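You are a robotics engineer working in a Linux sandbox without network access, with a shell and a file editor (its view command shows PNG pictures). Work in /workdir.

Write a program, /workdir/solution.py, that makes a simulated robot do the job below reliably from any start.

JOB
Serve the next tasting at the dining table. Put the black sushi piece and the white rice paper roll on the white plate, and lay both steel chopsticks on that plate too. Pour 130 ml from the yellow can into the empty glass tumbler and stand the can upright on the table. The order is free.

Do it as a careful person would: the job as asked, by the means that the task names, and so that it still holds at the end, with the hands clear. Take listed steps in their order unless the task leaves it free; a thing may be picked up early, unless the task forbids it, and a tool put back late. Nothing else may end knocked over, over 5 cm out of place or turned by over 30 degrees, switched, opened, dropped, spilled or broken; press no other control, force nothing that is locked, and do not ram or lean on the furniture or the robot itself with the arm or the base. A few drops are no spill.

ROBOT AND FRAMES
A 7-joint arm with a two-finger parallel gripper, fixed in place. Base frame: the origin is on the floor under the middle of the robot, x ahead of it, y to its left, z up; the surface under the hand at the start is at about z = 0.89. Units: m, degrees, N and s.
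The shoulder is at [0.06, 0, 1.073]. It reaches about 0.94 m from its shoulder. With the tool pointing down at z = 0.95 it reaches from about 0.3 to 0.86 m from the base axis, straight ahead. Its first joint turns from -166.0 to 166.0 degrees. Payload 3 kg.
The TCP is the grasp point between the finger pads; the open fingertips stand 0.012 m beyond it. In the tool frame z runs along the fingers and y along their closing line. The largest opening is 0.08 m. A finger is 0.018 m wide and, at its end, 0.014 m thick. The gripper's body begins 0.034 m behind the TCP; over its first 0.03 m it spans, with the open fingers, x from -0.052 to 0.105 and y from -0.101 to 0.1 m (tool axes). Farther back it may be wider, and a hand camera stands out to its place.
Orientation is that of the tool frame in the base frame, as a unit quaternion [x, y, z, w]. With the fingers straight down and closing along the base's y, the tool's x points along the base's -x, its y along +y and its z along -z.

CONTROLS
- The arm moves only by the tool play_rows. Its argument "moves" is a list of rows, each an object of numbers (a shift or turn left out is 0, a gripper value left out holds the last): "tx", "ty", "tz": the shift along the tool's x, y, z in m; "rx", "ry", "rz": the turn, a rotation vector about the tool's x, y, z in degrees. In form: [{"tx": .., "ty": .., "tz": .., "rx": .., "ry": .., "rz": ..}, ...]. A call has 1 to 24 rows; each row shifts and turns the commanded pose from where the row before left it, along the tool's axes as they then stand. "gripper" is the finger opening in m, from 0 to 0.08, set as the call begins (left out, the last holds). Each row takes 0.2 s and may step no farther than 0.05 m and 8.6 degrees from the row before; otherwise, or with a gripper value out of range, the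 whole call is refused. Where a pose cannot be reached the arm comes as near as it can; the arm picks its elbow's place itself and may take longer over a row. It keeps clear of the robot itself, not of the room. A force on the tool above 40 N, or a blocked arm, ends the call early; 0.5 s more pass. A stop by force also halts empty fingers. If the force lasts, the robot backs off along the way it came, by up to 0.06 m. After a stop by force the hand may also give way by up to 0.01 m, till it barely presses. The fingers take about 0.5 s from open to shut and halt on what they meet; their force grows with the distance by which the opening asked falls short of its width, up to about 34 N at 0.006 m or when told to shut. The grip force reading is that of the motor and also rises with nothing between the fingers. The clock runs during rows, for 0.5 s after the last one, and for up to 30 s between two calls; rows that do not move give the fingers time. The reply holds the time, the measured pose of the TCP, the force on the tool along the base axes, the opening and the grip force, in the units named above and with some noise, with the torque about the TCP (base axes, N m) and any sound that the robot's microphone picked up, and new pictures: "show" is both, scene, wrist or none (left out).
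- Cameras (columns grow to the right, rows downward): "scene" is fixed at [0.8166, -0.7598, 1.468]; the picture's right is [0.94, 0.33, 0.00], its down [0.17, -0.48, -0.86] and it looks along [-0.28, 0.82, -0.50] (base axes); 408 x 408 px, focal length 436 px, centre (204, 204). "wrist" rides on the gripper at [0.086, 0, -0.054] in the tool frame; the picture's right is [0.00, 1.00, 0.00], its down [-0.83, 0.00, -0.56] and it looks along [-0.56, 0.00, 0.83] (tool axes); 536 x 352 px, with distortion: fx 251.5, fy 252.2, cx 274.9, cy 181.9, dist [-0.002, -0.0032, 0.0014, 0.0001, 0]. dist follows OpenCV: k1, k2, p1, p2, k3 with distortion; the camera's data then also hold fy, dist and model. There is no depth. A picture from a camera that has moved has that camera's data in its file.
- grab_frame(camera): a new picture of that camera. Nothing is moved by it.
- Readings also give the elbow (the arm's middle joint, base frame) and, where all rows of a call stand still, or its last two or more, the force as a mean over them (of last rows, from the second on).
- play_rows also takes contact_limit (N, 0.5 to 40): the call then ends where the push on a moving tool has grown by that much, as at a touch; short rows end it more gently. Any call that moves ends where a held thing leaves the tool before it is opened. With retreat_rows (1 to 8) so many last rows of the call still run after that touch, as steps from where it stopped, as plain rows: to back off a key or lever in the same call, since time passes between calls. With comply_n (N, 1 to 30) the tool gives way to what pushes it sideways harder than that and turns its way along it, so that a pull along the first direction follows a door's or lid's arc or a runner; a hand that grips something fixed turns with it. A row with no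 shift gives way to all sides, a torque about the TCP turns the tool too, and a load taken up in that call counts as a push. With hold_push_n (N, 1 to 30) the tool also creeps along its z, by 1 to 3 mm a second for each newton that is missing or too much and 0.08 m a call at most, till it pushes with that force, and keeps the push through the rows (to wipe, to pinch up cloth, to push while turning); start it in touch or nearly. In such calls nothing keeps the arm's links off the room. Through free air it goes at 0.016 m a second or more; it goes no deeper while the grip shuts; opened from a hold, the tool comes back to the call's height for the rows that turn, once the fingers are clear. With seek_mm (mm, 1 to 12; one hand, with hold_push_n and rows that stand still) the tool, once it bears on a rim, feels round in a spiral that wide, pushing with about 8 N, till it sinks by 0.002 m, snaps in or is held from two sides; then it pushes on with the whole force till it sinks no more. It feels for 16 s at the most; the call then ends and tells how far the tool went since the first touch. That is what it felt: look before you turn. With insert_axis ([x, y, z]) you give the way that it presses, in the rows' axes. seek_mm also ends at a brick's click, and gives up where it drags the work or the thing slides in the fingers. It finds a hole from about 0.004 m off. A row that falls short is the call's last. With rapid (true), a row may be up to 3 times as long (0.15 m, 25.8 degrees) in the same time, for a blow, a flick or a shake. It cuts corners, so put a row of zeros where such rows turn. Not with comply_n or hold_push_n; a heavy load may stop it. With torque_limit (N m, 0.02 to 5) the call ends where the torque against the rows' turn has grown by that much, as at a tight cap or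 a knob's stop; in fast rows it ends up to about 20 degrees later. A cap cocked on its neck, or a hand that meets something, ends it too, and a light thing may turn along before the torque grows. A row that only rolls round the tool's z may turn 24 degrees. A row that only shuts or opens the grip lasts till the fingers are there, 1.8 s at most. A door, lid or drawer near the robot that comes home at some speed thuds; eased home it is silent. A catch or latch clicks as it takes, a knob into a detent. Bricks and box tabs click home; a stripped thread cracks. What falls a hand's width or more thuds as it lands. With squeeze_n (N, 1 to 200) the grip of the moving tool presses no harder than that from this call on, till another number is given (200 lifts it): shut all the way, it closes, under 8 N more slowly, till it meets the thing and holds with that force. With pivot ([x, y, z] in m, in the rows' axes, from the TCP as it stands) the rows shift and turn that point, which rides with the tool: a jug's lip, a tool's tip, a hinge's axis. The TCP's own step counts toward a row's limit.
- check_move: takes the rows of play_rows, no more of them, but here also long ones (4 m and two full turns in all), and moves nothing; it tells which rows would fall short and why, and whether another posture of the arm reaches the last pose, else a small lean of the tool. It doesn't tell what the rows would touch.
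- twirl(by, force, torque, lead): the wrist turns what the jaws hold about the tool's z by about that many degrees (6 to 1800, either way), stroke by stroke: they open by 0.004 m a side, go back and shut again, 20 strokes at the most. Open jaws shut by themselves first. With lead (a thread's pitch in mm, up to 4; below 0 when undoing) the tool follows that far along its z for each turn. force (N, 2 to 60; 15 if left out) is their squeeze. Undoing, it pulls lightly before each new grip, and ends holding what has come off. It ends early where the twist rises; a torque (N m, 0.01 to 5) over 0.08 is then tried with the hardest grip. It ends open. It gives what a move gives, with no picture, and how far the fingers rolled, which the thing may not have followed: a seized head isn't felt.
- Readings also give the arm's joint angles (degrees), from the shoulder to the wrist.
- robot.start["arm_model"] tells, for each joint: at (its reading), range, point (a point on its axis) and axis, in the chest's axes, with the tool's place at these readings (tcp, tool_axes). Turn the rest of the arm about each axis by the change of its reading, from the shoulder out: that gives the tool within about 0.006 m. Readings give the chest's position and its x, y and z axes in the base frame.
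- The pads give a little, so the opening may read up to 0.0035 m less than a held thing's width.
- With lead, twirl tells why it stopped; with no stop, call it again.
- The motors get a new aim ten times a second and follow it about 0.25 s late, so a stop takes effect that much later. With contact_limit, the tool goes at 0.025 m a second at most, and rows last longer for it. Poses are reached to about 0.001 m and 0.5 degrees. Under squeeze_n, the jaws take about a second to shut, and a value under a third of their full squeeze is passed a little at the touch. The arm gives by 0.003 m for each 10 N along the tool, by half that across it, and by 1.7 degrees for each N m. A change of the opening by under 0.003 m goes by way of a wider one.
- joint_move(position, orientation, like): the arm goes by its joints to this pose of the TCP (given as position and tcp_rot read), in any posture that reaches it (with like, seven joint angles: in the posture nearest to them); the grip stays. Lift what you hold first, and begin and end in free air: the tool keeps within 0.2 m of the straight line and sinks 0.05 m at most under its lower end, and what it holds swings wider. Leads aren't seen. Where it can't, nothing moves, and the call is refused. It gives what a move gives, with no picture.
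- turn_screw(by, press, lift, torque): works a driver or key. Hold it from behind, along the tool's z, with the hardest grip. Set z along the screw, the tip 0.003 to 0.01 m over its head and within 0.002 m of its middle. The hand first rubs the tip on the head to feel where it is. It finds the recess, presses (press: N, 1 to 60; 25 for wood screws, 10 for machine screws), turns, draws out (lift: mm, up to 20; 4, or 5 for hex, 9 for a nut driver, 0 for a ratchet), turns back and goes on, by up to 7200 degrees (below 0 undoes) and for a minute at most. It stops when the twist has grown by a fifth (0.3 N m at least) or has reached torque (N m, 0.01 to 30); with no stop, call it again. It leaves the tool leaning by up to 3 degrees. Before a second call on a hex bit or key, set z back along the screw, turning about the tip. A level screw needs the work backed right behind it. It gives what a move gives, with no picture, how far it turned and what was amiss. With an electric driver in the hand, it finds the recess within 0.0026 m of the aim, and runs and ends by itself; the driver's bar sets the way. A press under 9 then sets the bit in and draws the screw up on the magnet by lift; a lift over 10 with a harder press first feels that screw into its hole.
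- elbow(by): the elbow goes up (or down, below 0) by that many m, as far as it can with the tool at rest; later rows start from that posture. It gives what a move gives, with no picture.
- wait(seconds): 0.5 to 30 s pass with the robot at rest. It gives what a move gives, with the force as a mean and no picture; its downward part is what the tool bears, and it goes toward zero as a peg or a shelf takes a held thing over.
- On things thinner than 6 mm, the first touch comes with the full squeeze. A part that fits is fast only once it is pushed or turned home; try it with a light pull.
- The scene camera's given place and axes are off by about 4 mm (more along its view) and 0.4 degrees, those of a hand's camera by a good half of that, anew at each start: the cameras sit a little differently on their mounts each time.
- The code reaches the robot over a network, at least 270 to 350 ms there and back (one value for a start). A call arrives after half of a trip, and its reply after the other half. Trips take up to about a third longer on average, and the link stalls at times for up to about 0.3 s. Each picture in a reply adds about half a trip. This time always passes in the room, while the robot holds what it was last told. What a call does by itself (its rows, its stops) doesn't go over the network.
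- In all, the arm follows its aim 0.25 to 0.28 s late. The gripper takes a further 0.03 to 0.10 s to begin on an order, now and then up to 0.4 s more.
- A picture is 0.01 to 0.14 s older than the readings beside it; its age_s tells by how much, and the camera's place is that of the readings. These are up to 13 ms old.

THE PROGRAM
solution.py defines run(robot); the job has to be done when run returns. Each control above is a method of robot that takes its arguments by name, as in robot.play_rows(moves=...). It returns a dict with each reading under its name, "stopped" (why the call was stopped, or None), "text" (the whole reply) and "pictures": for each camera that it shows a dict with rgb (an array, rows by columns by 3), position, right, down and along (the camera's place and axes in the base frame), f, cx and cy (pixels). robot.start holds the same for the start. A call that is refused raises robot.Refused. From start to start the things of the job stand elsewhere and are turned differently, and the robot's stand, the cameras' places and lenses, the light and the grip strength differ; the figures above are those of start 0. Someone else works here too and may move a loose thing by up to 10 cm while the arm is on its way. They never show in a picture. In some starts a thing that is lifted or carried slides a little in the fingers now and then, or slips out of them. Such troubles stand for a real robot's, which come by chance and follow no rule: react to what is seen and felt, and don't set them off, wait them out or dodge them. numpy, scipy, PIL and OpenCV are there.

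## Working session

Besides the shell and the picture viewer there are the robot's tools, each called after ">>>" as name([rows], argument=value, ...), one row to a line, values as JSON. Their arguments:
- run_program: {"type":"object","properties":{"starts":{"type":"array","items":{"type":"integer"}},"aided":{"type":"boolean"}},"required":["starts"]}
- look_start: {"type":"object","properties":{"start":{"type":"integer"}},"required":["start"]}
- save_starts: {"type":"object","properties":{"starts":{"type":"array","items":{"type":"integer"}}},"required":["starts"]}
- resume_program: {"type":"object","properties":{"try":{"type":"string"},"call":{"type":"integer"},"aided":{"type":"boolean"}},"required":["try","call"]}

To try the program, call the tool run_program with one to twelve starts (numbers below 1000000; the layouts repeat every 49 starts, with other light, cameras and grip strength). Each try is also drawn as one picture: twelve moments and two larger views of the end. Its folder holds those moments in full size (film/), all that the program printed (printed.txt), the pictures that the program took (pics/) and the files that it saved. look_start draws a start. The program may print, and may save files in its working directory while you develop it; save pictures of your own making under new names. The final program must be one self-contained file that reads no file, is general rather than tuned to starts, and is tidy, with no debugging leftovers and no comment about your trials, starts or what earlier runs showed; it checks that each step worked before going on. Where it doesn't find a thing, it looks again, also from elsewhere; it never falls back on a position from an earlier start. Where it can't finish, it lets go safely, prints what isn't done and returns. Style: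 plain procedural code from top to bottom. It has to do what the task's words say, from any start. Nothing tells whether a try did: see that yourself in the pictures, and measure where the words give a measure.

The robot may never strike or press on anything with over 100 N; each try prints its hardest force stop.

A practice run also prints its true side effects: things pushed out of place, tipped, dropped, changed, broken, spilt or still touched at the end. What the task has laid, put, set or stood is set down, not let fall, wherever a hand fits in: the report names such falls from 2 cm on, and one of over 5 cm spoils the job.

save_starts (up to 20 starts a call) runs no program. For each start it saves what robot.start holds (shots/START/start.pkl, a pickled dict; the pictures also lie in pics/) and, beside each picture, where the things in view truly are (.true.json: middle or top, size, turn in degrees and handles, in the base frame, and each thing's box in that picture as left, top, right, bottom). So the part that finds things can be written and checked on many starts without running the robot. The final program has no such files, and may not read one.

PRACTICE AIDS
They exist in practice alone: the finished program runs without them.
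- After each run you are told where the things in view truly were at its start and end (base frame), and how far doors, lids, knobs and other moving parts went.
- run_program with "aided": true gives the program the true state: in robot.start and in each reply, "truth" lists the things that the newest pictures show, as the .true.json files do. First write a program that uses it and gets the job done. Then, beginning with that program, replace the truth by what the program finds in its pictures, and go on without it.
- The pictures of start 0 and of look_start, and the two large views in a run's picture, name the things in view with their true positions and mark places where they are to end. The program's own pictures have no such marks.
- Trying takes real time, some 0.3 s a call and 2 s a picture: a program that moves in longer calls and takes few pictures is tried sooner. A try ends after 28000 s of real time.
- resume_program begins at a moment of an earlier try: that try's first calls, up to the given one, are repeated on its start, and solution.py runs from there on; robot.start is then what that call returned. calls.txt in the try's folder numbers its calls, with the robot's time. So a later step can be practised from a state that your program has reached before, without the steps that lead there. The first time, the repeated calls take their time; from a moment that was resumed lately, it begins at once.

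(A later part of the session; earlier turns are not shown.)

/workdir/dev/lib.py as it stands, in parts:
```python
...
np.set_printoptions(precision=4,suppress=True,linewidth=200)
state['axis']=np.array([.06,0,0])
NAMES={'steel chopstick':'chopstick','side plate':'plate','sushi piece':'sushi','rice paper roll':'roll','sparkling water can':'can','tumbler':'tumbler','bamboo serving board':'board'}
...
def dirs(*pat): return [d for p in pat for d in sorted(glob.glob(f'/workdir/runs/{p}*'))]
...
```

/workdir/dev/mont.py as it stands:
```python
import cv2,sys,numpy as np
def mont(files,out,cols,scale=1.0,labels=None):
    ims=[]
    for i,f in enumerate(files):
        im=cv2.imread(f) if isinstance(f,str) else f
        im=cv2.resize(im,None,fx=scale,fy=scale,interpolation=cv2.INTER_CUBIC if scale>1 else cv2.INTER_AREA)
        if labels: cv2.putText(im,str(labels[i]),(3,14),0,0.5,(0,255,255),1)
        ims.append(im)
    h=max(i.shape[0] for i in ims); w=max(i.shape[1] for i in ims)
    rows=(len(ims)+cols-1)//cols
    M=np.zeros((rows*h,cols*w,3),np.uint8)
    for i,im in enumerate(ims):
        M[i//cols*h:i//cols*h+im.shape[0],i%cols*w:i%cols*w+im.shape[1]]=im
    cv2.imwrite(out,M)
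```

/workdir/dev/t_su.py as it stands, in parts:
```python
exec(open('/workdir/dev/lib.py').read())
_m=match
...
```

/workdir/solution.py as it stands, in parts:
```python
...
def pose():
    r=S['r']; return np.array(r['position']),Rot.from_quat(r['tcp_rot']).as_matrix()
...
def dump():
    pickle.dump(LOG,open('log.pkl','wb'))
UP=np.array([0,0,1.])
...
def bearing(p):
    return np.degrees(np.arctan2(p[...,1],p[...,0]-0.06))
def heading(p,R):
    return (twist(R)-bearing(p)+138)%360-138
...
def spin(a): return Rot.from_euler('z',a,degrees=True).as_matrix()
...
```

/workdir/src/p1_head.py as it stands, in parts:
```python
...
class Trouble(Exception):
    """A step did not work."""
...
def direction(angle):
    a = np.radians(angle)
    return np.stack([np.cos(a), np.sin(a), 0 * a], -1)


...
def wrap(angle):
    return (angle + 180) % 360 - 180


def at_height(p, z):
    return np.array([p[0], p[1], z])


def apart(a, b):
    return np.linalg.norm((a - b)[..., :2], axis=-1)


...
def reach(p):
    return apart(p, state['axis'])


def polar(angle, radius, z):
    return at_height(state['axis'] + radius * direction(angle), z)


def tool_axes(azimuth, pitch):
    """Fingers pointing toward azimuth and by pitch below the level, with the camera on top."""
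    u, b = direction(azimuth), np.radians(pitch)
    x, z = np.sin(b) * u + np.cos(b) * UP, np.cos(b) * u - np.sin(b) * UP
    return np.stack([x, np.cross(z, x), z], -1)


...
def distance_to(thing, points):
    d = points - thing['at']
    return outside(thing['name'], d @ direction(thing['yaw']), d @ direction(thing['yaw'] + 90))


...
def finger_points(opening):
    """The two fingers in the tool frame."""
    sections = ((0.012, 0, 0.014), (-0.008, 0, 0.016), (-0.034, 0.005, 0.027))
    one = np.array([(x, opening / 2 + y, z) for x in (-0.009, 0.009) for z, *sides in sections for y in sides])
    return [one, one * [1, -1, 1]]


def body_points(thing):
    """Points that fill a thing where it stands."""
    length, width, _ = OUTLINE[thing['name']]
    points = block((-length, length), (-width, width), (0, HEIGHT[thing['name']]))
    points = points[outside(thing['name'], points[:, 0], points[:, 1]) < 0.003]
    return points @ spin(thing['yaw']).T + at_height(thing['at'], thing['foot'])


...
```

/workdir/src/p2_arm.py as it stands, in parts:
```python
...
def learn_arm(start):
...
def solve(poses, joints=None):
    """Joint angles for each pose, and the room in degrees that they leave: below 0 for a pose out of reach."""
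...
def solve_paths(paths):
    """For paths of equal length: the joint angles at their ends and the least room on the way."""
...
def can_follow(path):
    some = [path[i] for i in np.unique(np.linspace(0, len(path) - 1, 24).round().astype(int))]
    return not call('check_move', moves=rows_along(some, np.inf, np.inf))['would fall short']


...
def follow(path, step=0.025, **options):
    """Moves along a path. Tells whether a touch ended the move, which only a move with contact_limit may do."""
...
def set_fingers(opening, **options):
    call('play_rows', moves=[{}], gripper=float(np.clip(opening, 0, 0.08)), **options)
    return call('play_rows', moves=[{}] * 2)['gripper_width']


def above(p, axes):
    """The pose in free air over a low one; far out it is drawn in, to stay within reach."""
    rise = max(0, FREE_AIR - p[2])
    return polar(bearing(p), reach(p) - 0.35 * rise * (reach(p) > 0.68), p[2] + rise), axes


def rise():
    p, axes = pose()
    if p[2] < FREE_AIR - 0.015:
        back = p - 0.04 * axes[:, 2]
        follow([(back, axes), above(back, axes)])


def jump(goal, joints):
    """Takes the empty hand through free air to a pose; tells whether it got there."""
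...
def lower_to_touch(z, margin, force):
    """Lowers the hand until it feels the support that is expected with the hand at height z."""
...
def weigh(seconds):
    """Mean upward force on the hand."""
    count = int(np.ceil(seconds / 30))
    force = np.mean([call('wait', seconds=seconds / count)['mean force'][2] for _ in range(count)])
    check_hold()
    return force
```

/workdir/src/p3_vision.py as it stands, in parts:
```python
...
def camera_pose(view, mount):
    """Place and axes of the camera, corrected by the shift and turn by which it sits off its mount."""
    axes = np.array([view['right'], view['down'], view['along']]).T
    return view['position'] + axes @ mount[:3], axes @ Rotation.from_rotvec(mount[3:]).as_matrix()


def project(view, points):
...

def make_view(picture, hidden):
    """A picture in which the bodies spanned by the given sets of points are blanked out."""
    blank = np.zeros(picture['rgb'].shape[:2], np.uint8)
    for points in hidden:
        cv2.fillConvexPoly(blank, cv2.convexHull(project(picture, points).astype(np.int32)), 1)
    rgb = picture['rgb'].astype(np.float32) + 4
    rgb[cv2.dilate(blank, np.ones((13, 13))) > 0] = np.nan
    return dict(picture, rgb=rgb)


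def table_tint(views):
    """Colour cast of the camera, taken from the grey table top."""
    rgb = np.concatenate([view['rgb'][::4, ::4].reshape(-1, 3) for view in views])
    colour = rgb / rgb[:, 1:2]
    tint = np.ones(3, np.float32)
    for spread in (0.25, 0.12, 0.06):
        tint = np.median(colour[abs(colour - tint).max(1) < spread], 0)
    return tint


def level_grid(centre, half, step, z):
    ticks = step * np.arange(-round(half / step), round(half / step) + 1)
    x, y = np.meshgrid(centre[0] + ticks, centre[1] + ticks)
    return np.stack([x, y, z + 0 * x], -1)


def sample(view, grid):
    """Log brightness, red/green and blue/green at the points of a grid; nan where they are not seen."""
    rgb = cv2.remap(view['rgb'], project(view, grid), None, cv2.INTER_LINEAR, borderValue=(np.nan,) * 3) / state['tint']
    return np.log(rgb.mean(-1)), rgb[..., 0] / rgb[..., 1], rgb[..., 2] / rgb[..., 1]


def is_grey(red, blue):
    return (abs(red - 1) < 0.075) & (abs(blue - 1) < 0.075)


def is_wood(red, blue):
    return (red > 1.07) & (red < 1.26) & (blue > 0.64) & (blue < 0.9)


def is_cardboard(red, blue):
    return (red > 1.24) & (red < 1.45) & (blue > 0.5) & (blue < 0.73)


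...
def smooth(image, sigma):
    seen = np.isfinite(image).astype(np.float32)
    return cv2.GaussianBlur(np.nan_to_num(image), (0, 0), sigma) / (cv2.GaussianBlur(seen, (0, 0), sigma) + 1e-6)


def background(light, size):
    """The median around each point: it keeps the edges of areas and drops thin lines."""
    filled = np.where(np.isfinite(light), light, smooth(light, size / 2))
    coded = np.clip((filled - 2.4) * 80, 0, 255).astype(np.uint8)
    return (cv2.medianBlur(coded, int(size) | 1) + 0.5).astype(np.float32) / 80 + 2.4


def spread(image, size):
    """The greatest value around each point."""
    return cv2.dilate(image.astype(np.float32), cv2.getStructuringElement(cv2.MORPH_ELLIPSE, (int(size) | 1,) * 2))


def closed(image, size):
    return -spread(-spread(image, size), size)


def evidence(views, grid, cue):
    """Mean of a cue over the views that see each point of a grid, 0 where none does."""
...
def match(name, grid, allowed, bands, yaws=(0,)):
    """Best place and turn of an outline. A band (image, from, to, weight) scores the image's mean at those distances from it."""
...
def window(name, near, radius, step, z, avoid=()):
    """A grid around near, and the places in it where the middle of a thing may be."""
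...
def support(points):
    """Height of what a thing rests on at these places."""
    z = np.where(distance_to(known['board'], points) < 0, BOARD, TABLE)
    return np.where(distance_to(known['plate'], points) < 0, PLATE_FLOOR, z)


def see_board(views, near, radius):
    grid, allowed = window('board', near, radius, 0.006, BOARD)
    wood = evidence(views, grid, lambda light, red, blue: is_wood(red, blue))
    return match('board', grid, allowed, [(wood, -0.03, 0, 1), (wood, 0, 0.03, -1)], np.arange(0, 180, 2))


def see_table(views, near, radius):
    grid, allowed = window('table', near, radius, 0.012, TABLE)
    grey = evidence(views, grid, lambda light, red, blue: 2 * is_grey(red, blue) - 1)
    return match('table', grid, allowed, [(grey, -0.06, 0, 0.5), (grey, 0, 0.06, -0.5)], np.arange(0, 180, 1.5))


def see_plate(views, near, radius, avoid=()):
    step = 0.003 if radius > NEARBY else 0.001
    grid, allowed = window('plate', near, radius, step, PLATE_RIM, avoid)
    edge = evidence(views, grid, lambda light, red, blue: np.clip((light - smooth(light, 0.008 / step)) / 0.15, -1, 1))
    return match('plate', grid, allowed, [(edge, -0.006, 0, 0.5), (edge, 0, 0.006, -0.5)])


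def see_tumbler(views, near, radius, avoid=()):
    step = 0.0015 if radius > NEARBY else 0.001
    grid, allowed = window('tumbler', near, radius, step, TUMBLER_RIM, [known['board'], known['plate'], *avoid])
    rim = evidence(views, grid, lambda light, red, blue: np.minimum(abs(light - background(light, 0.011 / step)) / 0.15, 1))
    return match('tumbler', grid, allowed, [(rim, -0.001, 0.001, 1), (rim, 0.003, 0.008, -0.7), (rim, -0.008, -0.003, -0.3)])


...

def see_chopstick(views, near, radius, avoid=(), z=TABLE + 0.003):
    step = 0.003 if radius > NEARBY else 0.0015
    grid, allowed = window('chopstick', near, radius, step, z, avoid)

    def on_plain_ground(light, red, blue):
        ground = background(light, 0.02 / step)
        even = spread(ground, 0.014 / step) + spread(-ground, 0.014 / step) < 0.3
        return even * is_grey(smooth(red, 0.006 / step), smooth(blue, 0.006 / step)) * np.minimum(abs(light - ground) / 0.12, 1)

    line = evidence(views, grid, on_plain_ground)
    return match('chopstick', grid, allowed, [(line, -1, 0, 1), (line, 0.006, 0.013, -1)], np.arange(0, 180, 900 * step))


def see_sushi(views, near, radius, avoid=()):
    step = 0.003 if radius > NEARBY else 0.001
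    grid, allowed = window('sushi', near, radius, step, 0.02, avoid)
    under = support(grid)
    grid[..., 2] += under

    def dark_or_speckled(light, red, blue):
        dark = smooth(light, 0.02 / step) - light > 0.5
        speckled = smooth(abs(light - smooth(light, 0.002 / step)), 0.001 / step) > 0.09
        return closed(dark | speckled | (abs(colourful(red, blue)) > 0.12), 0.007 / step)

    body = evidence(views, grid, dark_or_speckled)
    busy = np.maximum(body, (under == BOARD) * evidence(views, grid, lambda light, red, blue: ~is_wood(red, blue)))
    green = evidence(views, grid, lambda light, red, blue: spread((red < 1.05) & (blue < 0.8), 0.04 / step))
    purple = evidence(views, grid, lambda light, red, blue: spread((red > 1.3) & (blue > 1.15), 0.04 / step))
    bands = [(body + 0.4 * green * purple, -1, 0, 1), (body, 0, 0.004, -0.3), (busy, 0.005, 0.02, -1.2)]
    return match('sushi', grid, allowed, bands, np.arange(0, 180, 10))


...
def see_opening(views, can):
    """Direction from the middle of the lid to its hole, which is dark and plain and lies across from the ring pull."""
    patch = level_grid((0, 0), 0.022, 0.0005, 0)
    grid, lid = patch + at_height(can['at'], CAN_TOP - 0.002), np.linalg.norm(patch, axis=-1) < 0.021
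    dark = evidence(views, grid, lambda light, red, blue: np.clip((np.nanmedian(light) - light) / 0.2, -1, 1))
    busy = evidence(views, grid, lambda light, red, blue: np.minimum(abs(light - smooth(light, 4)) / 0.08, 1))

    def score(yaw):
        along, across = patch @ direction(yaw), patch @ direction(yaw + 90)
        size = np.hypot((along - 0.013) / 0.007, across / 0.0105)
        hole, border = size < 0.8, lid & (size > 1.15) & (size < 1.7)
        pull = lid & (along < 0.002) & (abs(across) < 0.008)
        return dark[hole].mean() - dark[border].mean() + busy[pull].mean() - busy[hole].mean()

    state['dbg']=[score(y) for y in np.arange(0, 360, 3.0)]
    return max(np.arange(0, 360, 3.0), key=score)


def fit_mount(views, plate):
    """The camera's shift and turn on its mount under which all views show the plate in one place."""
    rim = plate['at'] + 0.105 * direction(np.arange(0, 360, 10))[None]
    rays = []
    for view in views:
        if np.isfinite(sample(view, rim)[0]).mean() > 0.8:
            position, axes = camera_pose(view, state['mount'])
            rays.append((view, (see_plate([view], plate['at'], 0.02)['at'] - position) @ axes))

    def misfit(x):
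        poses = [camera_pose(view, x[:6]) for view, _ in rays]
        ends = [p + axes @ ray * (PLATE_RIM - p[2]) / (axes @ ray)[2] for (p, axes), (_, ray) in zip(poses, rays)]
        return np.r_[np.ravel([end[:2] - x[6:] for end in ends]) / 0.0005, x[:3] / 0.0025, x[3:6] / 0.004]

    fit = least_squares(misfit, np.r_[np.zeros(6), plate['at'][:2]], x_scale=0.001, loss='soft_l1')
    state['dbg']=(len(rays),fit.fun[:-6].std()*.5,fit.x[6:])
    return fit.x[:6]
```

```bash
cd /workdir; python - <<'E'
s=open('src/p3_vision.py').read()
a=s.index('def level_grid('); b=s.index('def sample(')
s=s[:a]+s[b:]
a=s.index('def make_view('); b=s.index('def table_tint(')
s=s[:a]+'''def make_view(picture, hidden):
    """A picture in which the bodies spanned by the given sets of points are blanked out."""
    blank = np.zeros(picture['rgb'].shape[:2], np.uint8)
    for points in hidden:
        cv2.fillConvexPoly(blank, cv2.convexHull(project(picture, points).astype(np.int32)), 1)
    whole = picture['rgb'].astype(np.float32) + 4
    return dict(picture, whole=whole, rgb=np.where(spread(blank, 21)[..., None] > 0, np.float32(np.nan), whole))


def photograph():
    p, axes = pose()
    hidden = finger_points(state['reply']['gripper_width']) + ([state['held']['points']] if state['held'] else [])
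    return make_view(call('grab_frame', camera='wrist')['pictures']['wrist'], [p + points @ axes.T for points in hidden])


'''+s[b:]
a=s.index('def see_chopstick('); b=s.index('def see_sushi(')
s=s[:a]+'''def see_chopstick(views, near, radius, avoid=()):
    step, foot = (0.003, TABLE) if radius > NEARBY else (0.0015, resting_height('chopstick', near))
    grid, allowed = window('chopstick', near, radius, step, foot + 0.003, avoid)

    def on_plain_ground(light, red, blue):
        ground = background(light, 0.02 / step)
        even = spread(ground, 0.014 / step) + spread(-ground, 0.014 / step) < 0.3
        plain = is_grey(smooth(red, 0.006 / step), smooth(blue, 0.006 / step)) | (foot == BOARD)
        return even * plain * np.minimum(abs(light - ground) / 0.12, 1)

    line = evidence(views, grid, on_plain_ground)
    return match('chopstick', grid, allowed, [(line, -1, 0, 1), (line, 0.006, 0.013, -1)], np.arange(0, 180, 900 * step))


'''+s[b:]
s=s.replace('''def see_board(''','''def resting_height(name, p):
    z = float(support(p))
    return PLATE_RIM if name == 'chopstick' and z == PLATE_FLOOR else z if name in ('chopstick', 'sushi', 'roll') else TABLE


def see_board(''')
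s=s.replace("    state['dbg']=[score(y) for y in np.arange(0, 360, 3.0)]\n","").replace("    state['dbg']=(len(rays),fit.fun[:-6].std()*.5,fit.x[6:])\n","")
s=s.replace('''def fit_mount(''','''def see_slide(view):
    """How far the lid of the held can has moved since the fingers shut, in the base axes of that moment."""
    can, step = state['held'], 0.0005

    def edges(rgb, half, z):
        light = sample(dict(can['view'], rgb=rgb), level_grid(can['at'], half, step, z))[0]
        return np.nan_to_num(np.minimum(abs(light - smooth(light, 2)) / 0.08, 1) - 0.3)

    before = edges(can['view']['whole'], 0.033, CAN_TOP) * (np.linalg.norm(level_grid((0, 0), 0.033, step, 0), axis=-1) < 0.033)
    drops = np.arange(-0.004, 0.022, 0.001)
    scores = np.array([cv2.matchTemplate(edges(view['whole'], 0.045, CAN_TOP - drop), before.astype(np.float32), cv2.TM_CCORR_NORMED)
                       for drop in drops])
    k, row, column = np.unravel_index(np.argmax(scores), scores.shape)
    return np.array([column * step - 0.012, row * step - 0.012, -drops[k]])


def fit_mount(''')
a=s.index('def fit_mount(')
s=s[:a]+'''def fit_mount(views, plate):
    """The camera's shift and turn on its mount under which all views show the plate in one place."""
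    rim = plate['at'] + 0.105 * direction(np.arange(0, 360, 10))[None]
    rays = []
    for view in views:
        seen = see_plate([view], plate['at'], 0.02)
        if np.isfinite(sample(view, rim)[0]).mean() > 0.8 and seen['score'] > SURE['plate']:
            position, axes = camera_pose(view, state['mount'])
            rays.append((view, (seen['at'] - position) @ axes))

    def misfit(x):
        poses = [camera_pose(view, x[:6]) for view, _ in rays]
        ends = [p + axes @ ray * (PLATE_RIM - p[2]) / (axes @ ray)[2] for (p, axes), (_, ray) in zip(poses, rays)]
        return np.r_[np.ravel([end[:2] - x[6:] for end in ends]) / 0.0005, x[:3] / 0.0025, x[3:6] / 0.004]

    return least_squares(misfit, np.r_[np.zeros(6), plate['at'][:2]], x_scale=0.001, loss='soft_l1').x[:6]


def map_heights(views):
    """Notes how high whatever stands on the table may be, cell by cell."""
    grid = level_grid(known['table']['at'], 0.85, 0.008, 0)

    def in_all_views(z, cue):
        return evidence(views, grid + z * UP, cue) > 0.85

    on_board = distance_to(known['board'], grid) < 0
    clutter = in_all_views(TABLE + 0.01, lambda light, red, blue: ~is_grey(red, blue) | (abs(light - background(light, 21)) > 0.35))
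    food = on_board & in_all_views(BOARD + 0.025, lambda light, red, blue: ~is_wood(red, blue))
    boxes = ~on_board & in_all_views(TABLE + 0.09, lambda light, red, blue: is_cardboard(red, blue))
    boxes = spread(-spread(-closed(boxes, 3), 3), 5) > 0
    state['grid'] = grid
    state['fixed'] = np.select([boxes, food, on_board, clutter], [BOX_TOP, FOOD_TOP, BOARD, CLUTTER_TOP], TABLE)


SEE = {'plate': see_plate, 'tumbler': see_tumbler, 'can': see_can, 'chopstick': see_chopstick, 'sushi': see_sushi, 'roll': see_roll}
'''
open('src/p3_vision.py','w').write(s)
E
cat > src/p4_find.py <<'E'


# ---------------------------------------------------------------- finding things

def kind(key):
    return key.split()[0]


def twins(key):
    return [thing for other, thing in known.items() if other != key and thing['name'] == kind(key)]


def is_on_plate(thing):
    return apart(thing['at'], known['plate']['at']) < 0.078


def remember(key, thing):
    """Notes where a thing is. It then counts as an obstacle by its own outline, not by the height map."""
    if key == 'plate' and key in known:
        for served in (known[other] for other in SLOTS if other in known and is_on_plate(known[other])):
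            served['at'] = served['at'] + thing['at'] - known[key]['at']
    known[key] = dict(thing, key=key, foot=resting_height(thing['name'], thing['at']))
    if 'fixed' in state:
        covered = distance_to(thing, state['grid']) < 0.012
        state['fixed'][covered] = np.where(distance_to(known['board'], state['grid'][covered]) < 0, BOARD, TABLE)
    return known[key]


def look_at(target, slant, used):
    """A picture of a place from a side that is not in the list of used ones; slant is the view's run per unit of fall."""
    options = list(itertools.product(bearing(target) + np.arange(-180, 180, 15), slant + np.array([0, 0.2, 0.45])))
    poses = []
    for azimuth, run in options:
        axes = tool_axes(azimuth, 68 - np.degrees(np.arctan(run)))
        poses.append((at_height(target, 1.21) - run * (1.21 - target[2]) * direction(azimuth) - axes @ CAMERA, axes))
    joints, room = solve(poses)
    azimuths, runs = np.array(options).T
    travel = abs(np.degrees(joints) - state['reply']['joint angles']).max(1)
    score = np.minimum(room, 15) - 60 * runs - 0.02 * travel - sum(0.12 * np.maximum(0, 90 - abs(wrap(azimuths - a))) for a in used)
    for i in np.argsort(-score)[:10]:
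        if room[i] > 0 and jump(poses[i], joints[i]):
            used.append(azimuths[i])
            return photograph()
    raise Trouble('a place could not be looked at')


def survey():
    """Pictures of the whole table from above; each time they are taken from other places."""
    count = state['surveys'] = state.get('surveys', 0) + 1
    angles = np.arange(88, -67, -22) if count % 2 else np.arange(-77, 100, 22)
    views = []
    for angle in angles:
        axes = tool_axes(angle - 90, 56)
        goal = polar(angle, 0.55 if count % 2 else 0.6, 1.4) - axes @ CAMERA, axes
        if jump(goal, solve([goal])[0][0]):
            views.append(photograph())
    if len(views) < 4:
        raise Trouble('the table could not be looked over')
    return views


def inspect(key, guess):
    """Looks closely for a thing around a guess. Gives the thing, or None."""
    name = kind(key)
    slant = {'can': 0.45, 'plate': 0.25, 'tumbler': 0.25, 'chopstick': 0.15}.get(name, 0.08)
    used = []
    for _ in range(3):
        views = [look_at(guess['at'], slant, used) for _ in range(2)]
        found = SEE[name](views, guess['at'], NEARBY, twins(key))
        if found['score'] > SURE[name] and apart(found['at'], guess['at']) < 0.025:
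            return dict(found, opening=see_opening(views, found)) if name == 'can' else found
        guess = max((SEE[name]([view], guess['at'], NEARBY, twins(key)) for view in views), key=lambda thing: thing['score'])
        if guess['score'] < 0.8 * SURE[name]:
            break
    return None


def locate(key):
    """Finds a thing where it was last seen or, failing that, anywhere on the table."""
    found = inspect(key, known[key]) if key in known else None
    if not found:
        views, rejected = survey(), twins(key)
        while not found and len(rejected) < 3:
            rejected.append(SEE[kind(key)](views, known['table']['at'], EVERYWHERE, rejected))
            found = inspect(key, rejected[-1])
    if not found:
        raise Trouble(f'the {kind(key)} was not found')
    return remember(key, found)


def learn_table():
    """Finds the table and what is on it, and corrects the camera's mount by looks at the plate."""
    known.clear()
    state.pop('fixed', None)
    views = survey()
    state['tint'] = table_tint(views)
    ahead = polar(0, 0.4, TABLE)
    plate = see_plate(views, ahead, EVERYWHERE)
    if plate['score'] < SURE['plate']:
        raise Trouble('the plate was not found')
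    used = []
    state['mount'] = fit_mount(views + [look_at(plate['at'], 0.25, used) for _ in range(3)], plate)
    known['board'] = see_board(views, ahead, 0.8)
    known['table'] = see_table(views, known['board']['at'], 0.4)
    if known['board']['score'] < 0.45 or known['table']['score'] < 0.25:
        raise Trouble('the table with the board was not made out')
    map_heights(views)
    for key in ('plate', 'tumbler', 'can', *SLOTS):
        thing = SEE[kind(key)](views, known['table']['at'], EVERYWHERE, twins(key))
        if thing['score'] > 0.6 * SURE[kind(key)]:
            remember(key, thing)
E
cat > src/p5_plan.py <<'E'


# ---------------------------------------------------------------- planning

def obstacles(*without):
    """The height map with the known things and the robot's own column in it, a little widened."""
    grid, fixed = state['grid'], state['fixed']
    heights = np.where(fixed == FOOD_TOP, np.maximum(spread(-spread(-fixed, 3), 3), BOARD), fixed)
    for key, thing in known.items():
        if 'foot' in thing and key not in without:
            covered = distance_to(thing, grid) < 0.004
            heights[covered] = np.maximum(heights[covered], thing['foot'] + HEIGHT[thing['name']])
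    heights[reach(grid) < 0.11] = FREE_AIR
    return spread(heights, 3)


def depth_in(heights, points):
    """How far each point lies below the height map."""
    grid = state['grid']
    cells = np.clip(((points - grid[0, 0])[:, :2] / (grid[0, 1, 0] - grid[0, 0, 0])).round().astype(int), 0, len(grid) - 1)
    return heights[cells[:, 1], cells[:, 0]] - points[:, 2]


def crowding(heights, poses, points=HAND):
    """For each pose: 0 where points of the tool keep clear of everything, else a cost that grows with the overlap."""
    overlap = np.array([np.maximum(depth_in(heights, p + points @ axes.T) + 0.005, 0) for p, axes in poses])
    return overlap.max(1) / 0.004 + overlap.sum(1) / 0.1


def cramp(room):
    """The cost of being near the limits of the joints."""
    return np.where(room < 2, np.inf, np.maximum(0, 12 - room) / 8)


def moved(thing, grasp, centre, turn, foot):
    """The hand's pose when a thing in this grasp has been turned and stood on another place."""
    p = centre + spin(turn) @ (grasp[0] - thing['at'])
    return at_height(p, grasp[0][2] + foot - thing['foot']), spin(turn) @ grasp[1]


def slot_poses(key, thing, grasp, layout):
    """The hand's two poses, half a turn apart, that put a thing on its place on the plate."""
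    centre = known['plate']['at'] + spin(layout) @ np.r_[SLOTS[key], 0]
    return [moved(thing, grasp, centre, layout + flip - thing['yaw'], resting_height(thing['name'], centre)) for flip in (0, 180)]


def choose_layout():
    """The way the chopsticks are to lie, so that the hand has room at each place on the plate."""
    layouts = bearing(known['plate']['at']) + np.arange(0, 360, 15)
    heights = spread(obstacles('plate', *SLOTS), 5)
    poses = [(at_height(known['plate']['at'] + spin(layout) @ np.r_[slot, 0], 0.92), tool_axes(layout + flip, pitch))
             for layout in layouts for slot in SLOTS.values() for pitch in (90, 65) for flip in (0, 180)]
    cost = (np.minimum(cramp(solve(poses)[1]), 9) + crowding(heights, poses)).reshape(len(layouts), -1, 2)
    return layouts[np.argmin(cost.min(2).sum(1) + 0.3 * cost.mean((1, 2)) + 0.1 * abs(np.cos(np.radians(layouts - layouts[0]))))]


def approach(grasp):
    """From a grasp back out into free air."""
    p, axes = grasp
    before = p - 0.065 * axes[:, 2], axes
    return [grasp, (p + 0.02 * UP, axes), before, above(*before)]


def rank_grasps(thing, grasps, cost):
    """The grasps that the arm can make, best first, each with the joint angles for the pose above it."""
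    heights = obstacles(thing['key'])
    joints, room = solve_paths([approach(grasp) for grasp in grasps])
    fingers = np.concatenate(finger_points(GRIP[thing['name']][0]))
    beside = np.where(heights > thing['foot'] + 0.015, heights, 0)
    cost = cost + cramp(room) + crowding(heights, grasps) + 0.15 * crowding(beside, grasps, fingers)
    cost += crowding(heights, [approach(grasp)[2] for grasp in grasps])
    for p, axes in state['blocked']:
        cost += [2.0 * (apart(p, grasp[0]) < 0.015 and abs(axes - grasp[1]).max() < 0.2) for grasp in grasps]
    return [(grasps[i], joints[i], cost[i]) for i in np.argsort(cost) if np.isfinite(cost[i])]


def serving_grasps(thing):
    """Grasps across a chopstick or a piece of food from which it can also be put on the plate."""
    pitches, rolls, shifts, lift = {
        'chopstick': ((100, 90, 80, 70, 62, 55), (0,), (0, -0.02, 0.02, -0.04, 0.04, -0.06, 0.06, -0.08, 0.08), 0.002),
        'sushi': ((100, 90, 80, 70, 60), (0, -10, 10, -18, 18), (0,), 0.005),
        'roll': ((100, 90, 80, 72, 65, 58), (0, -8, 8, -16, 16), (0, -0.012, 0.012), 0.013),
    }[thing['name']]
    along = direction(thing['yaw'])
    grasps, cost = [], []
    for flip, pitch, roll, shift in itertools.product((0, 180), pitches, rolls, shifts):
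        axes = spin(roll, along) @ tool_axes(thing['yaw'] + flip, pitch)
        tips = -(np.concatenate(finger_points(GRIP[thing['name']][0])) @ axes[2]).min()
        grasps.append((at_height(thing['at'] + shift * along, thing['foot'] + max(tips + 0.002, 0.012 + lift)), axes))
        cost.append(abs(pitch - 90) / 25 + abs(roll) / 14 + 0.8 * (shift / max(max(shifts), 0.01)) ** 2)
    places = [p for grasp in grasps for p in slot_poses(thing['key'], thing, grasp, state['layout'])]
    placing = cramp(solve(places)[1]) + crowding(obstacles(thing['key']), places)
    return rank_grasps(thing, grasps, np.array(cost) + placing.reshape(-1, 2).min(1))


def can_grasp(centre, azimuth, pitch=CAN_PITCH):
    return at_height(centre, CAN_TOP - CAN_HOLD[1]) - CAN_HOLD[0] * direction(azimuth), tool_axes(azimuth, pitch)


def pour_pose(pour, tilt, slide=np.zeros(3)):
    """The hand's pose at a tilt of the can. The can pours toward pour['toward'], which is pour['offset'] left of the
    fingers' azimuth; its lip sinks toward the tumbler as far as the can's wall and foot allow. slide is in tool axes."""
    ahead, azimuth, a = direction(pour['toward']), pour['toward'] - pour['offset'], np.radians(tilt)
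    turn, axes = spin(tilt, np.cross(UP, ahead)), tool_axes(azimuth, CAN_PITCH)
    for_wall, for_foot = (0.016 + 0.028 * np.cos(a)) / max(np.sin(a), 0.01), 0.12 * np.cos(a) + 0.006 * np.sin(a) - 0.027
    lip = at_height(known['tumbler']['at'], TUMBLER_RIM + min(0.135, max(for_wall, for_foot)))
    lip -= ahead * (0.012 + 0.001 * max(0, 45 - tilt))
    return lip - turn @ (CAN_HOLD[1] * UP + CAN_HOLD[0] * direction(azimuth) + axes @ slide + 0.026 * ahead), turn @ axes


def possible_pours():
    """The ways in which the arm can tilt the can over the tumbler, best first."""
    pours = [dict(offset=offset, toward=bearing(known['tumbler']['at']) + side)
             for offset in range(-45, 46, 15) for side in range(-180, 180, 15)]
    paths = [[pour_pose(pour, tilt) for tilt in (0, 25, 45, 65, 80, 95)] for pour in pours]
    p, axes = can_grasp(np.zeros(3), 0)
    load = np.concatenate([HAND, (body_points(dict(name='can', at=np.zeros(3), yaw=0, foot=TABLE)) - p) @ axes])
    heights = obstacles('can', 'tumbler')
    room = solve_paths(paths)[1]
    cost = cramp(room - 4) - room / 100 + [crowding(heights, path, load).max() for path in paths]
    return [dict(pours[i], cost=cost[i]) for i in np.argsort(cost) if cost[i] < 1.5]


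def pours_for(pours, offset):
    """The pours that suit a can whose hole lies this far left of the fingers' azimuth, best first."""
    fitting = [dict(pour, cost=pour['cost'] + abs(wrap(offset - pour['offset'])) / 12) for pour in pours]
    return sorted((pour for pour in fitting if abs(wrap(offset - pour['offset'])) <= 15), key=lambda pour: pour['cost'])


def can_grasps(can, pours):
    """Grasps of the can; those from which it can be poured at once come first."""
    options = list(itertools.product(bearing(can['at']) + np.arange(-180, 180, 7.5), (CAN_PITCH, 36, 28)))
    fitting = [pours_for(pours, can['opening'] - azimuth) if pitch == CAN_PITCH else [] for azimuth, pitch in options]
    cost = np.array([fit[0]['cost'] if fit else 3.5 + (CAN_PITCH - pitch) / 10 for fit, (_, pitch) in zip(fitting, options)])
    cost += [abs(wrap(azimuth - bearing(can['at']))) / 400 for azimuth, _ in options]
    return rank_grasps(can, [can_grasp(can['at'], *option) for option in options], cost)


def standing_poses(pours):
    """Poses that stand the held can on a free part of the table. Given pours, it is to suit one of them when taken anew."""
    can, grid, heights = state['held'], state['grid'], obstacles('can')
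    gap = 0.008 * cv2.distanceTransform((heights < TABLE + 0.003).astype(np.uint8), cv2.DIST_L2, 5)
    free = (gap > 0.045) & (distance_to(known['table'], grid) < -0.08) & (reach(grid) > 0.38) & (reach(grid) < 0.8)
    cost = np.where(free, apart(grid, pose()[0]) + 3 * np.maximum(0, 0.09 - gap) + 2 * np.maximum(0, reach(grid) - 0.62), np.inf)
    spots = []
    while len(spots) < 6 and np.isfinite(cost.min()):
        spots.append(grid[np.unravel_index(np.argmin(cost), cost.shape)])
        cost[apart(grid, spots[-1]) < 0.06] = np.inf
    turns, options = np.arange(0, 360, 10), []
    for order, spot in enumerate(spots + [can['at']]):
        poses = [moved(can, can['grasp'], spot, turn, TABLE) for turn in turns]
        cost = cramp(solve_paths([approach(p) for p in poses])[1]) + crowding(heights, poses) + 0.15 * order
        cost += [abs(heading(*p) - heading(*pose())) / 150 for p in poses]
        if pours:
            again = [can_grasp(spot, azimuth) for azimuth in turns]
            ease = cramp(solve_paths([approach(p) for p in again])[1] - 4) + crowding(heights, again)
            fit = np.array([(pours_for(pours, can['opening'] + turn) or [dict(cost=9)])[0]['cost'] for turn in turns])
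            cost += [np.minimum(ease + fit[(i - np.arange(len(turns))) % len(turns)], 9).min() for i in range(len(turns))]
        options += [(c, p, dict(can, at=at_height(spot, CAN_TOP))) for c, p in zip(cost, poses) if np.isfinite(c)]
    return [option[1:] for option in sorted(options, key=lambda option: option[0])]


def route(goal):
    """A way for the held thing to a place over a goal: drawn in, swung round and put out, a little over all that is below."""
    (p0, axes0), (p1, axes1) = pose(), goal
    turn = heading(p1, axes1) + bearing(p1) - heading(p0, axes0) - bearing(p0)
    lean = Rotation.from_matrix(axes0.T @ spin(-turn) @ axes1).as_rotvec(degrees=True)
    inner = np.minimum([reach(p0), reach(p1)], 0.62 if apart(p0, p1) > 0.15 or abs(turn) > 30 else 1)
    corners = np.array([(reach(p0), 0), (inner[0], 0), (inner[1], 1), (reach(p1), 1)])
    swing = max(apart(polar(bearing(p0), inner[0], 0), polar(bearing(p1), inner[1], 0)), abs(turn) * 0.004)
    marks = np.cumsum([0, reach(p0) - inner[0], swing + 1e-6, reach(p1) - inner[1]])
    steps = np.linspace(0, marks[-1], 2 + int(marks[-1] / 0.02))
    poses = [(polar(bearing(p0) + s * (bearing(p1) - bearing(p0)), r, 0), spin(s * turn) @ axes0 @ spin(s, lean))
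             for r, s in zip(*(np.interp(steps, marks, column) for column in corners.T))]
    held = state['held']
    heights, points = obstacles(held['key']), np.concatenate([HAND, held['points'] + held['slide'], *finger_points(held['width'])])
    z = maximum_filter1d([depth_in(heights, p + points @ axes.T).max() + 0.02 for p, axes in poses], 3)
    z[0], z[-1] = max(z[0], p0[2]), max(z[-1], p1[2])
    z = (z - 0.015 * abs(np.subtract.outer(range(len(z)), range(len(z))))).max(1)
    return [(p + height * UP, axes) for (p, axes), height in zip(poses, z)]
E
cat > src/p6_steps.py <<'E'


# ---------------------------------------------------------------- handling

def check_unmoved(thing):
    """A last look from just before the grasp."""
    name, view = thing['name'], photograph()
    seen = SEE[name]([view], thing['at'], 0.04, twins(thing['key']))
    shift = seen['at'] - thing['at']
    if name == 'chopstick':
        shift = shift @ direction(thing['yaw'] + 90) * direction(thing['yaw'] + 90)
    turned = name in ('chopstick', 'roll') and abs(wrap(2 * (seen['yaw'] - thing['yaw']))) > 24
    allowed = {'can': 0.004, 'sushi': 0.014}.get(name, 0.009)
    if seen['score'] < 0.55 * SURE[name] or np.linalg.norm(shift[:2]) > allowed or turned:
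        raise Trouble(f'the {name} is not where it was')
    return view


def pick(thing, grasps):
    """Takes a thing with the first grasp that the arm can make, and lifts it a little."""
    name = thing['name']
    opening, squeeze, least, most = GRIP[name]
    for grasp, joints, _ in grasps[:6]:
        _, lifted, before, over = approach(grasp)
        if jump(over, joints) and can_follow([before, grasp, lifted]):
            break
    else:
        raise Trouble(f'the {name} is out of reach')
    follow([before], 0.015)
    check_unmoved(thing)
    set_fingers(opening, squeeze_n=squeeze)
    p, axes = grasp
    near = p + 0.006 * UP if name == 'chopstick' else p
    if follow([(near, axes)], 0.004, contact_limit=2) and np.linalg.norm(pose()[0] - near) > (0.016 if name == 'chopstick' else 0.006):
        state['blocked'].append(grasp)
        raise Trouble(f'the hand met something on its way to the {name}')
    if name == 'chopstick':
        lower_to_touch(p[2] - 0.002, 0.02, 2)
        follow([(pose()[0] + 0.0007 * UP, axes)])
    width = set_fingers(0, squeeze_n=squeeze)
    if not least < width < most:
        set_fingers(opening)
        raise Trouble(f'the fingers did not get hold of the {name}')
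    p, axes = pose()
    state['held'] = dict(thing, grasp=(p, axes), width=width, points=(body_points(thing) - p) @ axes, slide=np.zeros(3))
    if name == 'can':
        state['held']['view'] = photograph()
    follow([(p + 0.018 * UP, axes)], 0.005)


def carry(goals, onward=None):
    """Takes the held thing to a place over the first goal that it can reach, and tells which that is."""
    for i, goal in enumerate(goals[:12]):
        way = route(goal)
        if can_follow(way + (onward[i] if onward else [])):
            follow(way[:1], 0.012)
            follow(way[1:])
            return i
    raise Trouble(f"there is no way to carry the {state['held']['name']} there")


def set_down(z):
    """Lowers the held thing until it is borne, lets it go and draws the hand back."""
    held = state['held']
    lower_to_touch(z, 0.026 if held['name'] == 'can' else 0.016, 1.5)
    release()


def release():
    held, state['held'] = state['held'], None
    set_fingers(state['reply']['gripper_width'] + {'can': 0.03, 'chopstick': 0.009}.get(held['name'], 0.014))
    p, axes = pose()
    follow([(p - 0.03 * axes[:, 2], axes)], 0.008)
    rise()
    set_fingers(0.08)


def stand_can(pours=()):
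    options = standing_poses(pours)
    goal, can = options[carry([goal for goal, _ in options])]
    remember('can', can)
    set_down(goal[0][2])


def recover():
    """After trouble: what is still in the hand is set down safely, and the open hand goes up."""
    held = state['held']
    if held:
        try:
            if held['name'] == 'can':
                stand_can()
            else:
                carry([held['grasp']])
                set_down(held['grasp'][0][2])
        except Trouble:
            pass
    if state['held']:
        p, axes = pose()
        follow([(at_height(p, TABLE), axes)], 0.003, contact_limit=2)
        known[held['key']]['at'] = at_height(p, held['at'][2])
        release()
    rise()
    set_fingers(0.08)


# ---------------------------------------------------------------- the job

def serve(key):
    """Puts one thing on its place on the plate."""
    locate('plate')
    if 'layout' not in state:
        state['layout'] = choose_layout()
    thing = locate(key)
    if is_on_plate(thing) and key in state['laid']:
        return
    pick(thing, serving_grasps(thing))
    for _ in range(3):
        goals = slot_poses(key, thing, state['held']['grasp'], state['layout'])
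        cost = cramp(solve(goals)[1]) + crowding(obstacles(key), goals) + [abs(heading(*g) - heading(*pose())) / 400 for g in goals]
        goals = [goals[i] for i in np.argsort(cost)]
        goal = goals[carry(goals)]
        plate = see_plate([photograph()], known['plate']['at'], NEARBY)
        if plate['score'] < 0.5 * SURE['plate']:
            raise Trouble('the plate is not where it was')
        if apart(plate['at'], known['plate']['at']) < 0.005:
            break
        remember('plate', plate)
    remember(key, dict(thing, at=plate['at'] + spin(state['layout']) @ np.r_[SLOTS[key], 0], yaw=state['layout']))
    set_down(goal[0][2])
    state['laid'].add(key)
    if not is_on_plate(locate(key)):
        raise Trouble(f'the {kind(key)} did not stay on the plate')


def tilt_can(pour, start, end, step):
    tilts = np.linspace(start, end, 2 + int(abs(end - start) / step))
    follow([pour_pose(pour, tilt, state['held']['slide']) for tilt in tilts[1:]])


def check_tumbler(tolerance):
    """Looks past the held can at the tumbler and tells whether it is still where it was."""
    tumbler = see_tumbler([photograph()], known['tumbler']['at'], NEARBY)
    if tumbler['score'] < 0.6 * SURE['tumbler']:
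        raise Trouble('the tumbler is not where it was')
    shift = apart(tumbler['at'], known['tumbler']['at'])
    remember('tumbler', tumbler)
    return shift < tolerance


def pour_portion(pour):
    """Tilts the can in steps and weighs it after each, the longer the nearer the portion is."""
    tilt, poured = 48, 0
    tilt_can(pour, 0, tilt, 3)
    try:
        if 'full' not in state:
            state['full'] = weigh(90)
        else:
            poured = (weigh(60) - state['full']) / NEWTON_PER_ML
        if not check_tumbler(0.006):
            raise Trouble('the tumbler is not where it was')
        while poured < PORTION - 2.5:
            if tilt >= 97:
                raise Trouble('the can gives no more')
            missing = PORTION - poured
            step = 14 if tilt < 60 and missing > 100 else min(0.8 * missing / ML_PER_DEGREE, 4)
            tilt, before = min(tilt + step, 97), tilt
            tilt_can(pour, before, tilt, 0.6)
            weigh(3)
            poured = (weigh(8) - state['full']) / NEWTON_PER_ML
            if poured > PORTION - 45:
                poured = (weigh(30) - state['full']) / NEWTON_PER_ML
            if poured > PORTION - 12:
                poured = (poured + 2 * (weigh(60) - state['full']) / NEWTON_PER_ML) / 3
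        state['poured'] = poured
    finally:
        if state['held']:
            tilt_can(pour, tilt, 0, 3)


def serve_drink():
    """Pours the portion. A can whose hole faces the wrong way is first stood down turned and taken anew."""
    for _ in range(4):
        locate('tumbler')
        pours = possible_pours()
        if not pours:
            raise Trouble('the can cannot be tilted over the tumbler')
        can = locate('can')
        pick(can, can_grasps(can, pours))
        axes = state['held']['grasp'][1]
        offset = can['opening'] - np.degrees(np.arctan2(axes[1, 2], axes[0, 2]))
        fitting = pours_for(pours, offset) if abs(axes[2, 2] + np.sin(np.radians(CAN_PITCH))) < 0.03 else []
        while fitting:
            pour = fitting[carry([pour_pose(pour, 0) for pour in fitting],
                                 [[pour_pose(pour, tilt) for tilt in range(5, 96, 10)] for pour in fitting])]
            state['held']['slide'] = see_slide(photograph()) @ axes
            if np.linalg.norm(state['held']['slide']) > 0.013:
                break
            if check_tumbler(0.006):
                pour_portion(pour)
                stand_can()
                return
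            pours = possible_pours()
            fitting = pours_for(pours, offset)
        stand_can(pours)
    raise Trouble('the can could not be held for pouring')


def attempt(step, *arguments):
    """Tries a step a few times, setting things right in between. Gives the last trouble, or None once it has worked."""
    trouble = None
    for _ in range(5):
        try:
            recover()
            step(*arguments)
            return None
        except Trouble as error:
            trouble = error
            print(f'Trouble: {trouble}.')
    return trouble


def finish_drink():
    if 'poured' not in state:
        serve_drink()
    locate('can')


def run(robot):
    state.update(robot=robot, reply=robot.start, held=None, mount=np.zeros(6), blocked=[], laid=set())
    learn_arm(robot.start)
    if attempt(learn_table):
        print('Nothing is done: the table could not be made out.')
        return
    for key in SLOTS:
        attempt(serve, key)
    undone = {'pouring and standing the can down': attempt(finish_drink)}
    for key in SLOTS:
        undone[f'putting {key} on the plate'] = attempt(serve, key)
    attempt(rise)
    for step, trouble in undone.items():
        if trouble:
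            print(f'Not done: {step} ({trouble}).')
    if 'poured' in state:
        print(f"Poured {state['poured']:.0f} ml by weight.")
E
cat > dev/shim.py <<'E'


# ======== development shim
import pickle, time, traceback
np.set_printoptions(precision=4, suppress=True, linewidth=200)
_LOG = []
def _say(*a):
    print('%6.1f' % state['reply'].get('t', 0), *a, file=open('log.txt', 'a'))
def _short(x):
    if isinstance(x, dict) and 'at' in x: return f"{x.get('key', x['name'])} {x['at'][:2]} yaw {x['yaw']:.0f} sc {x['score']:.2f}" + (f" open {x['opening']:.0f}" if 'opening' in x else '')
    if isinstance(x, (list, tuple)): return f'<{len(x)}>'
    return str(x)[:90]
def _wrap(name):
    f = globals()[name]
    def g(*a, **k):
        try: r = f(*a, **k)
        except Trouble as e:
            if not hasattr(e, 'said'): e.said = 1; _say('TROUBLE in', name, e, pose()[0], state['reply']['gripper_width'])
            raise
        if name.startswith('see_'): _say('  ', name, f'[{len(a[0])}v n{len(_LOG)-1}]', _short(r))
        elif name in ('serving_grasps', 'can_grasps'): _say(name, len(r), *[(g[0].round(3).tolist(), round(float(np.degrees(np.arcsin(-g[1][2, 2])))), round(float(heading(*g))), round(float(c), 2)) for g, j, c in r[:1]])
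        elif name == 'weigh': _say('weigh', a, round(r, 3), round((r - state.get('full', r)) / .00981, 1), 'tilt %.1f' % state.get('_tilt', 0))
        elif name == 'tilt_can': state['_tilt'] = a[2]
        elif name not in ('follow', 'check_unmoved'): _say(name, *[_short(x) for x in a], '->', _short(r), pose()[0], state['reply']['gripper_width'])
        return r
    globals()[name] = g
for _n in 'see_plate see_tumbler see_can see_chopstick see_sushi see_roll see_slide locate pick carry lower_to_touch serve weigh tilt_can serving_grasps can_grasps choose_layout stand_can follow check_unmoved serve_drink learn_table possible_pours'.split(): _wrap(_n)
SEE = {k: globals()['see_' + k] for k in SEE}
_call = call
def call(control, **k):
    try: r = _call(control, **k)
    except Trouble as e: _say('REFUSED', e); raise
    if r.get('stopped') and 'as much as was asked' not in r['stopped']: _say('STOP', control, r['stopped'])
    if 'sound' in r['text'].lower() or 'thud' in r['text']: _say('SOUND', [l for l in r['text'].split('\n') if 'sound' in l.lower() or 'thud' in l])
    if control == 'check_move' and r['would fall short']: _say('CHECK', r['text'][:200].replace('\n', ' '))
    if control == 'grab_frame':
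        h = state['held']
        _LOG.append(dict(pic=r['pictures']['wrist'], pose=pose(), width=state['reply']['gripper_width'], held=h and h['points'], t=state['reply'].get('t'), truth=r.get('truth'), known={k: dict(v, view=None) for k, v in known.items()}))
    return r
_run = run
def run(robot):
    try: _run(robot)
    finally:
        pickle.dump(dict(log=_LOG, **{k: state.get(k) for k in ('mount', 'tint', 'fixed', 'grid', 'layout', 'arm', 'axis')}), open('dev.pkl', 'wb'))
E
cat > dev/build.sh <<'E'
cd /workdir; cat src/p[0-9]*.py > solution.py; [ "$1" = final ] || cat dev/shim.py >> solution.py; python -m py_compile solution.py; wc -l solution.py
E
python - <<'E'
s=open('/workdir/dev/lib.py').read()
s=s.replace("state['axis']=np.array([.06,0,0])","START=pickle.load(open('/workdir/shots/0/start.pkl','rb')); learn_arm(START); state.update(blocked=[],held=None,reply=START)")
open('/workdir/dev/lib.py','w').write(s)
E
cat > dev/t_slide.py <<'E'
exec(open('/workdir/dev/lib.py').read())
for d in dirs('007'):
    L=pickle.load(open(d+'/log.pkl','rb')); state['mount']=np.zeros(6); state['tint']=np.ones(3,np.float32)
    can=lambda l:[t for t in l[3] if 'can' in t['name']][0]
    ref=L[2]; R0=ref[2][1]; state['held']=dict(view=make_view(ref[1],[]),at=np.array(can(ref)['centre']))
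    c0=R0.T@(np.array(can(ref)['centre'])-ref[2][0]); out=d[-7:]
    for i in(3,4,6,13):
        c=L[i][2][1].T@(np.array(can(L[i])['centre'])-L[i][2][0])
        out+=f" | {(see_slide(make_view(L[i][1],[]))*1000).round()} {(R0@(c-c0)*1000).round()}"
    print(out)
E
python dev/t_slide.py
```

```text
_start2 | [ 0.  0. -0.] [ 0. -0.  1.] | [ 0.  0. -0.] [-0. -0. -0.] | [ 0.  0. -0.] [1. 1. 1.] | [ 0.  0. -0.] [0. 0. 1.]
start21 | [ 0.  0. -0.] [0. 1. 0.] | [ 0.  0. -0.] [-0.  1.  1.] | [-1.  0. -1.] [ 2. -1. -0.] | [-1.  0. -1.] [ 2. -1.  0.]
start26 | [ 0.  0. -0.] [0. 0. 0.] | [ 0.  0. -0.] [ 0. -0.  0.] | [ 0.  0. -1.] [0. 0. 0.] | [ 0.  0. -1.] [-0.  0.  0.]
start32 | [ 0.  0. -1.] [1. 0. 0.] | [-6. -6. -7.] [ -3.  -1. -10.] | [ -8.  -7. -12.] [ -2.  -1. -10.] | [-6. -6. -8.] [ -2.  -1. -10.]
_start4 | [ 0.  0. -0.] [-0.  0.  0.] | [ 0.  0. -0.] [-0.  0.  0.] | [ 0.  0. -0.] [-0. -0. -0.] | [ 0.  0. -0.] [1. 1. 0.]
_start7 | [ 0.  0. -0.] [-1.  1.  1.] | [ 0.  0. -5.] [ 0. -0. -5.] | [ 0.  0. -4.] [-1. -0. -5.] | [  0.   0. -10.] [ -0.   0. -10.]
```

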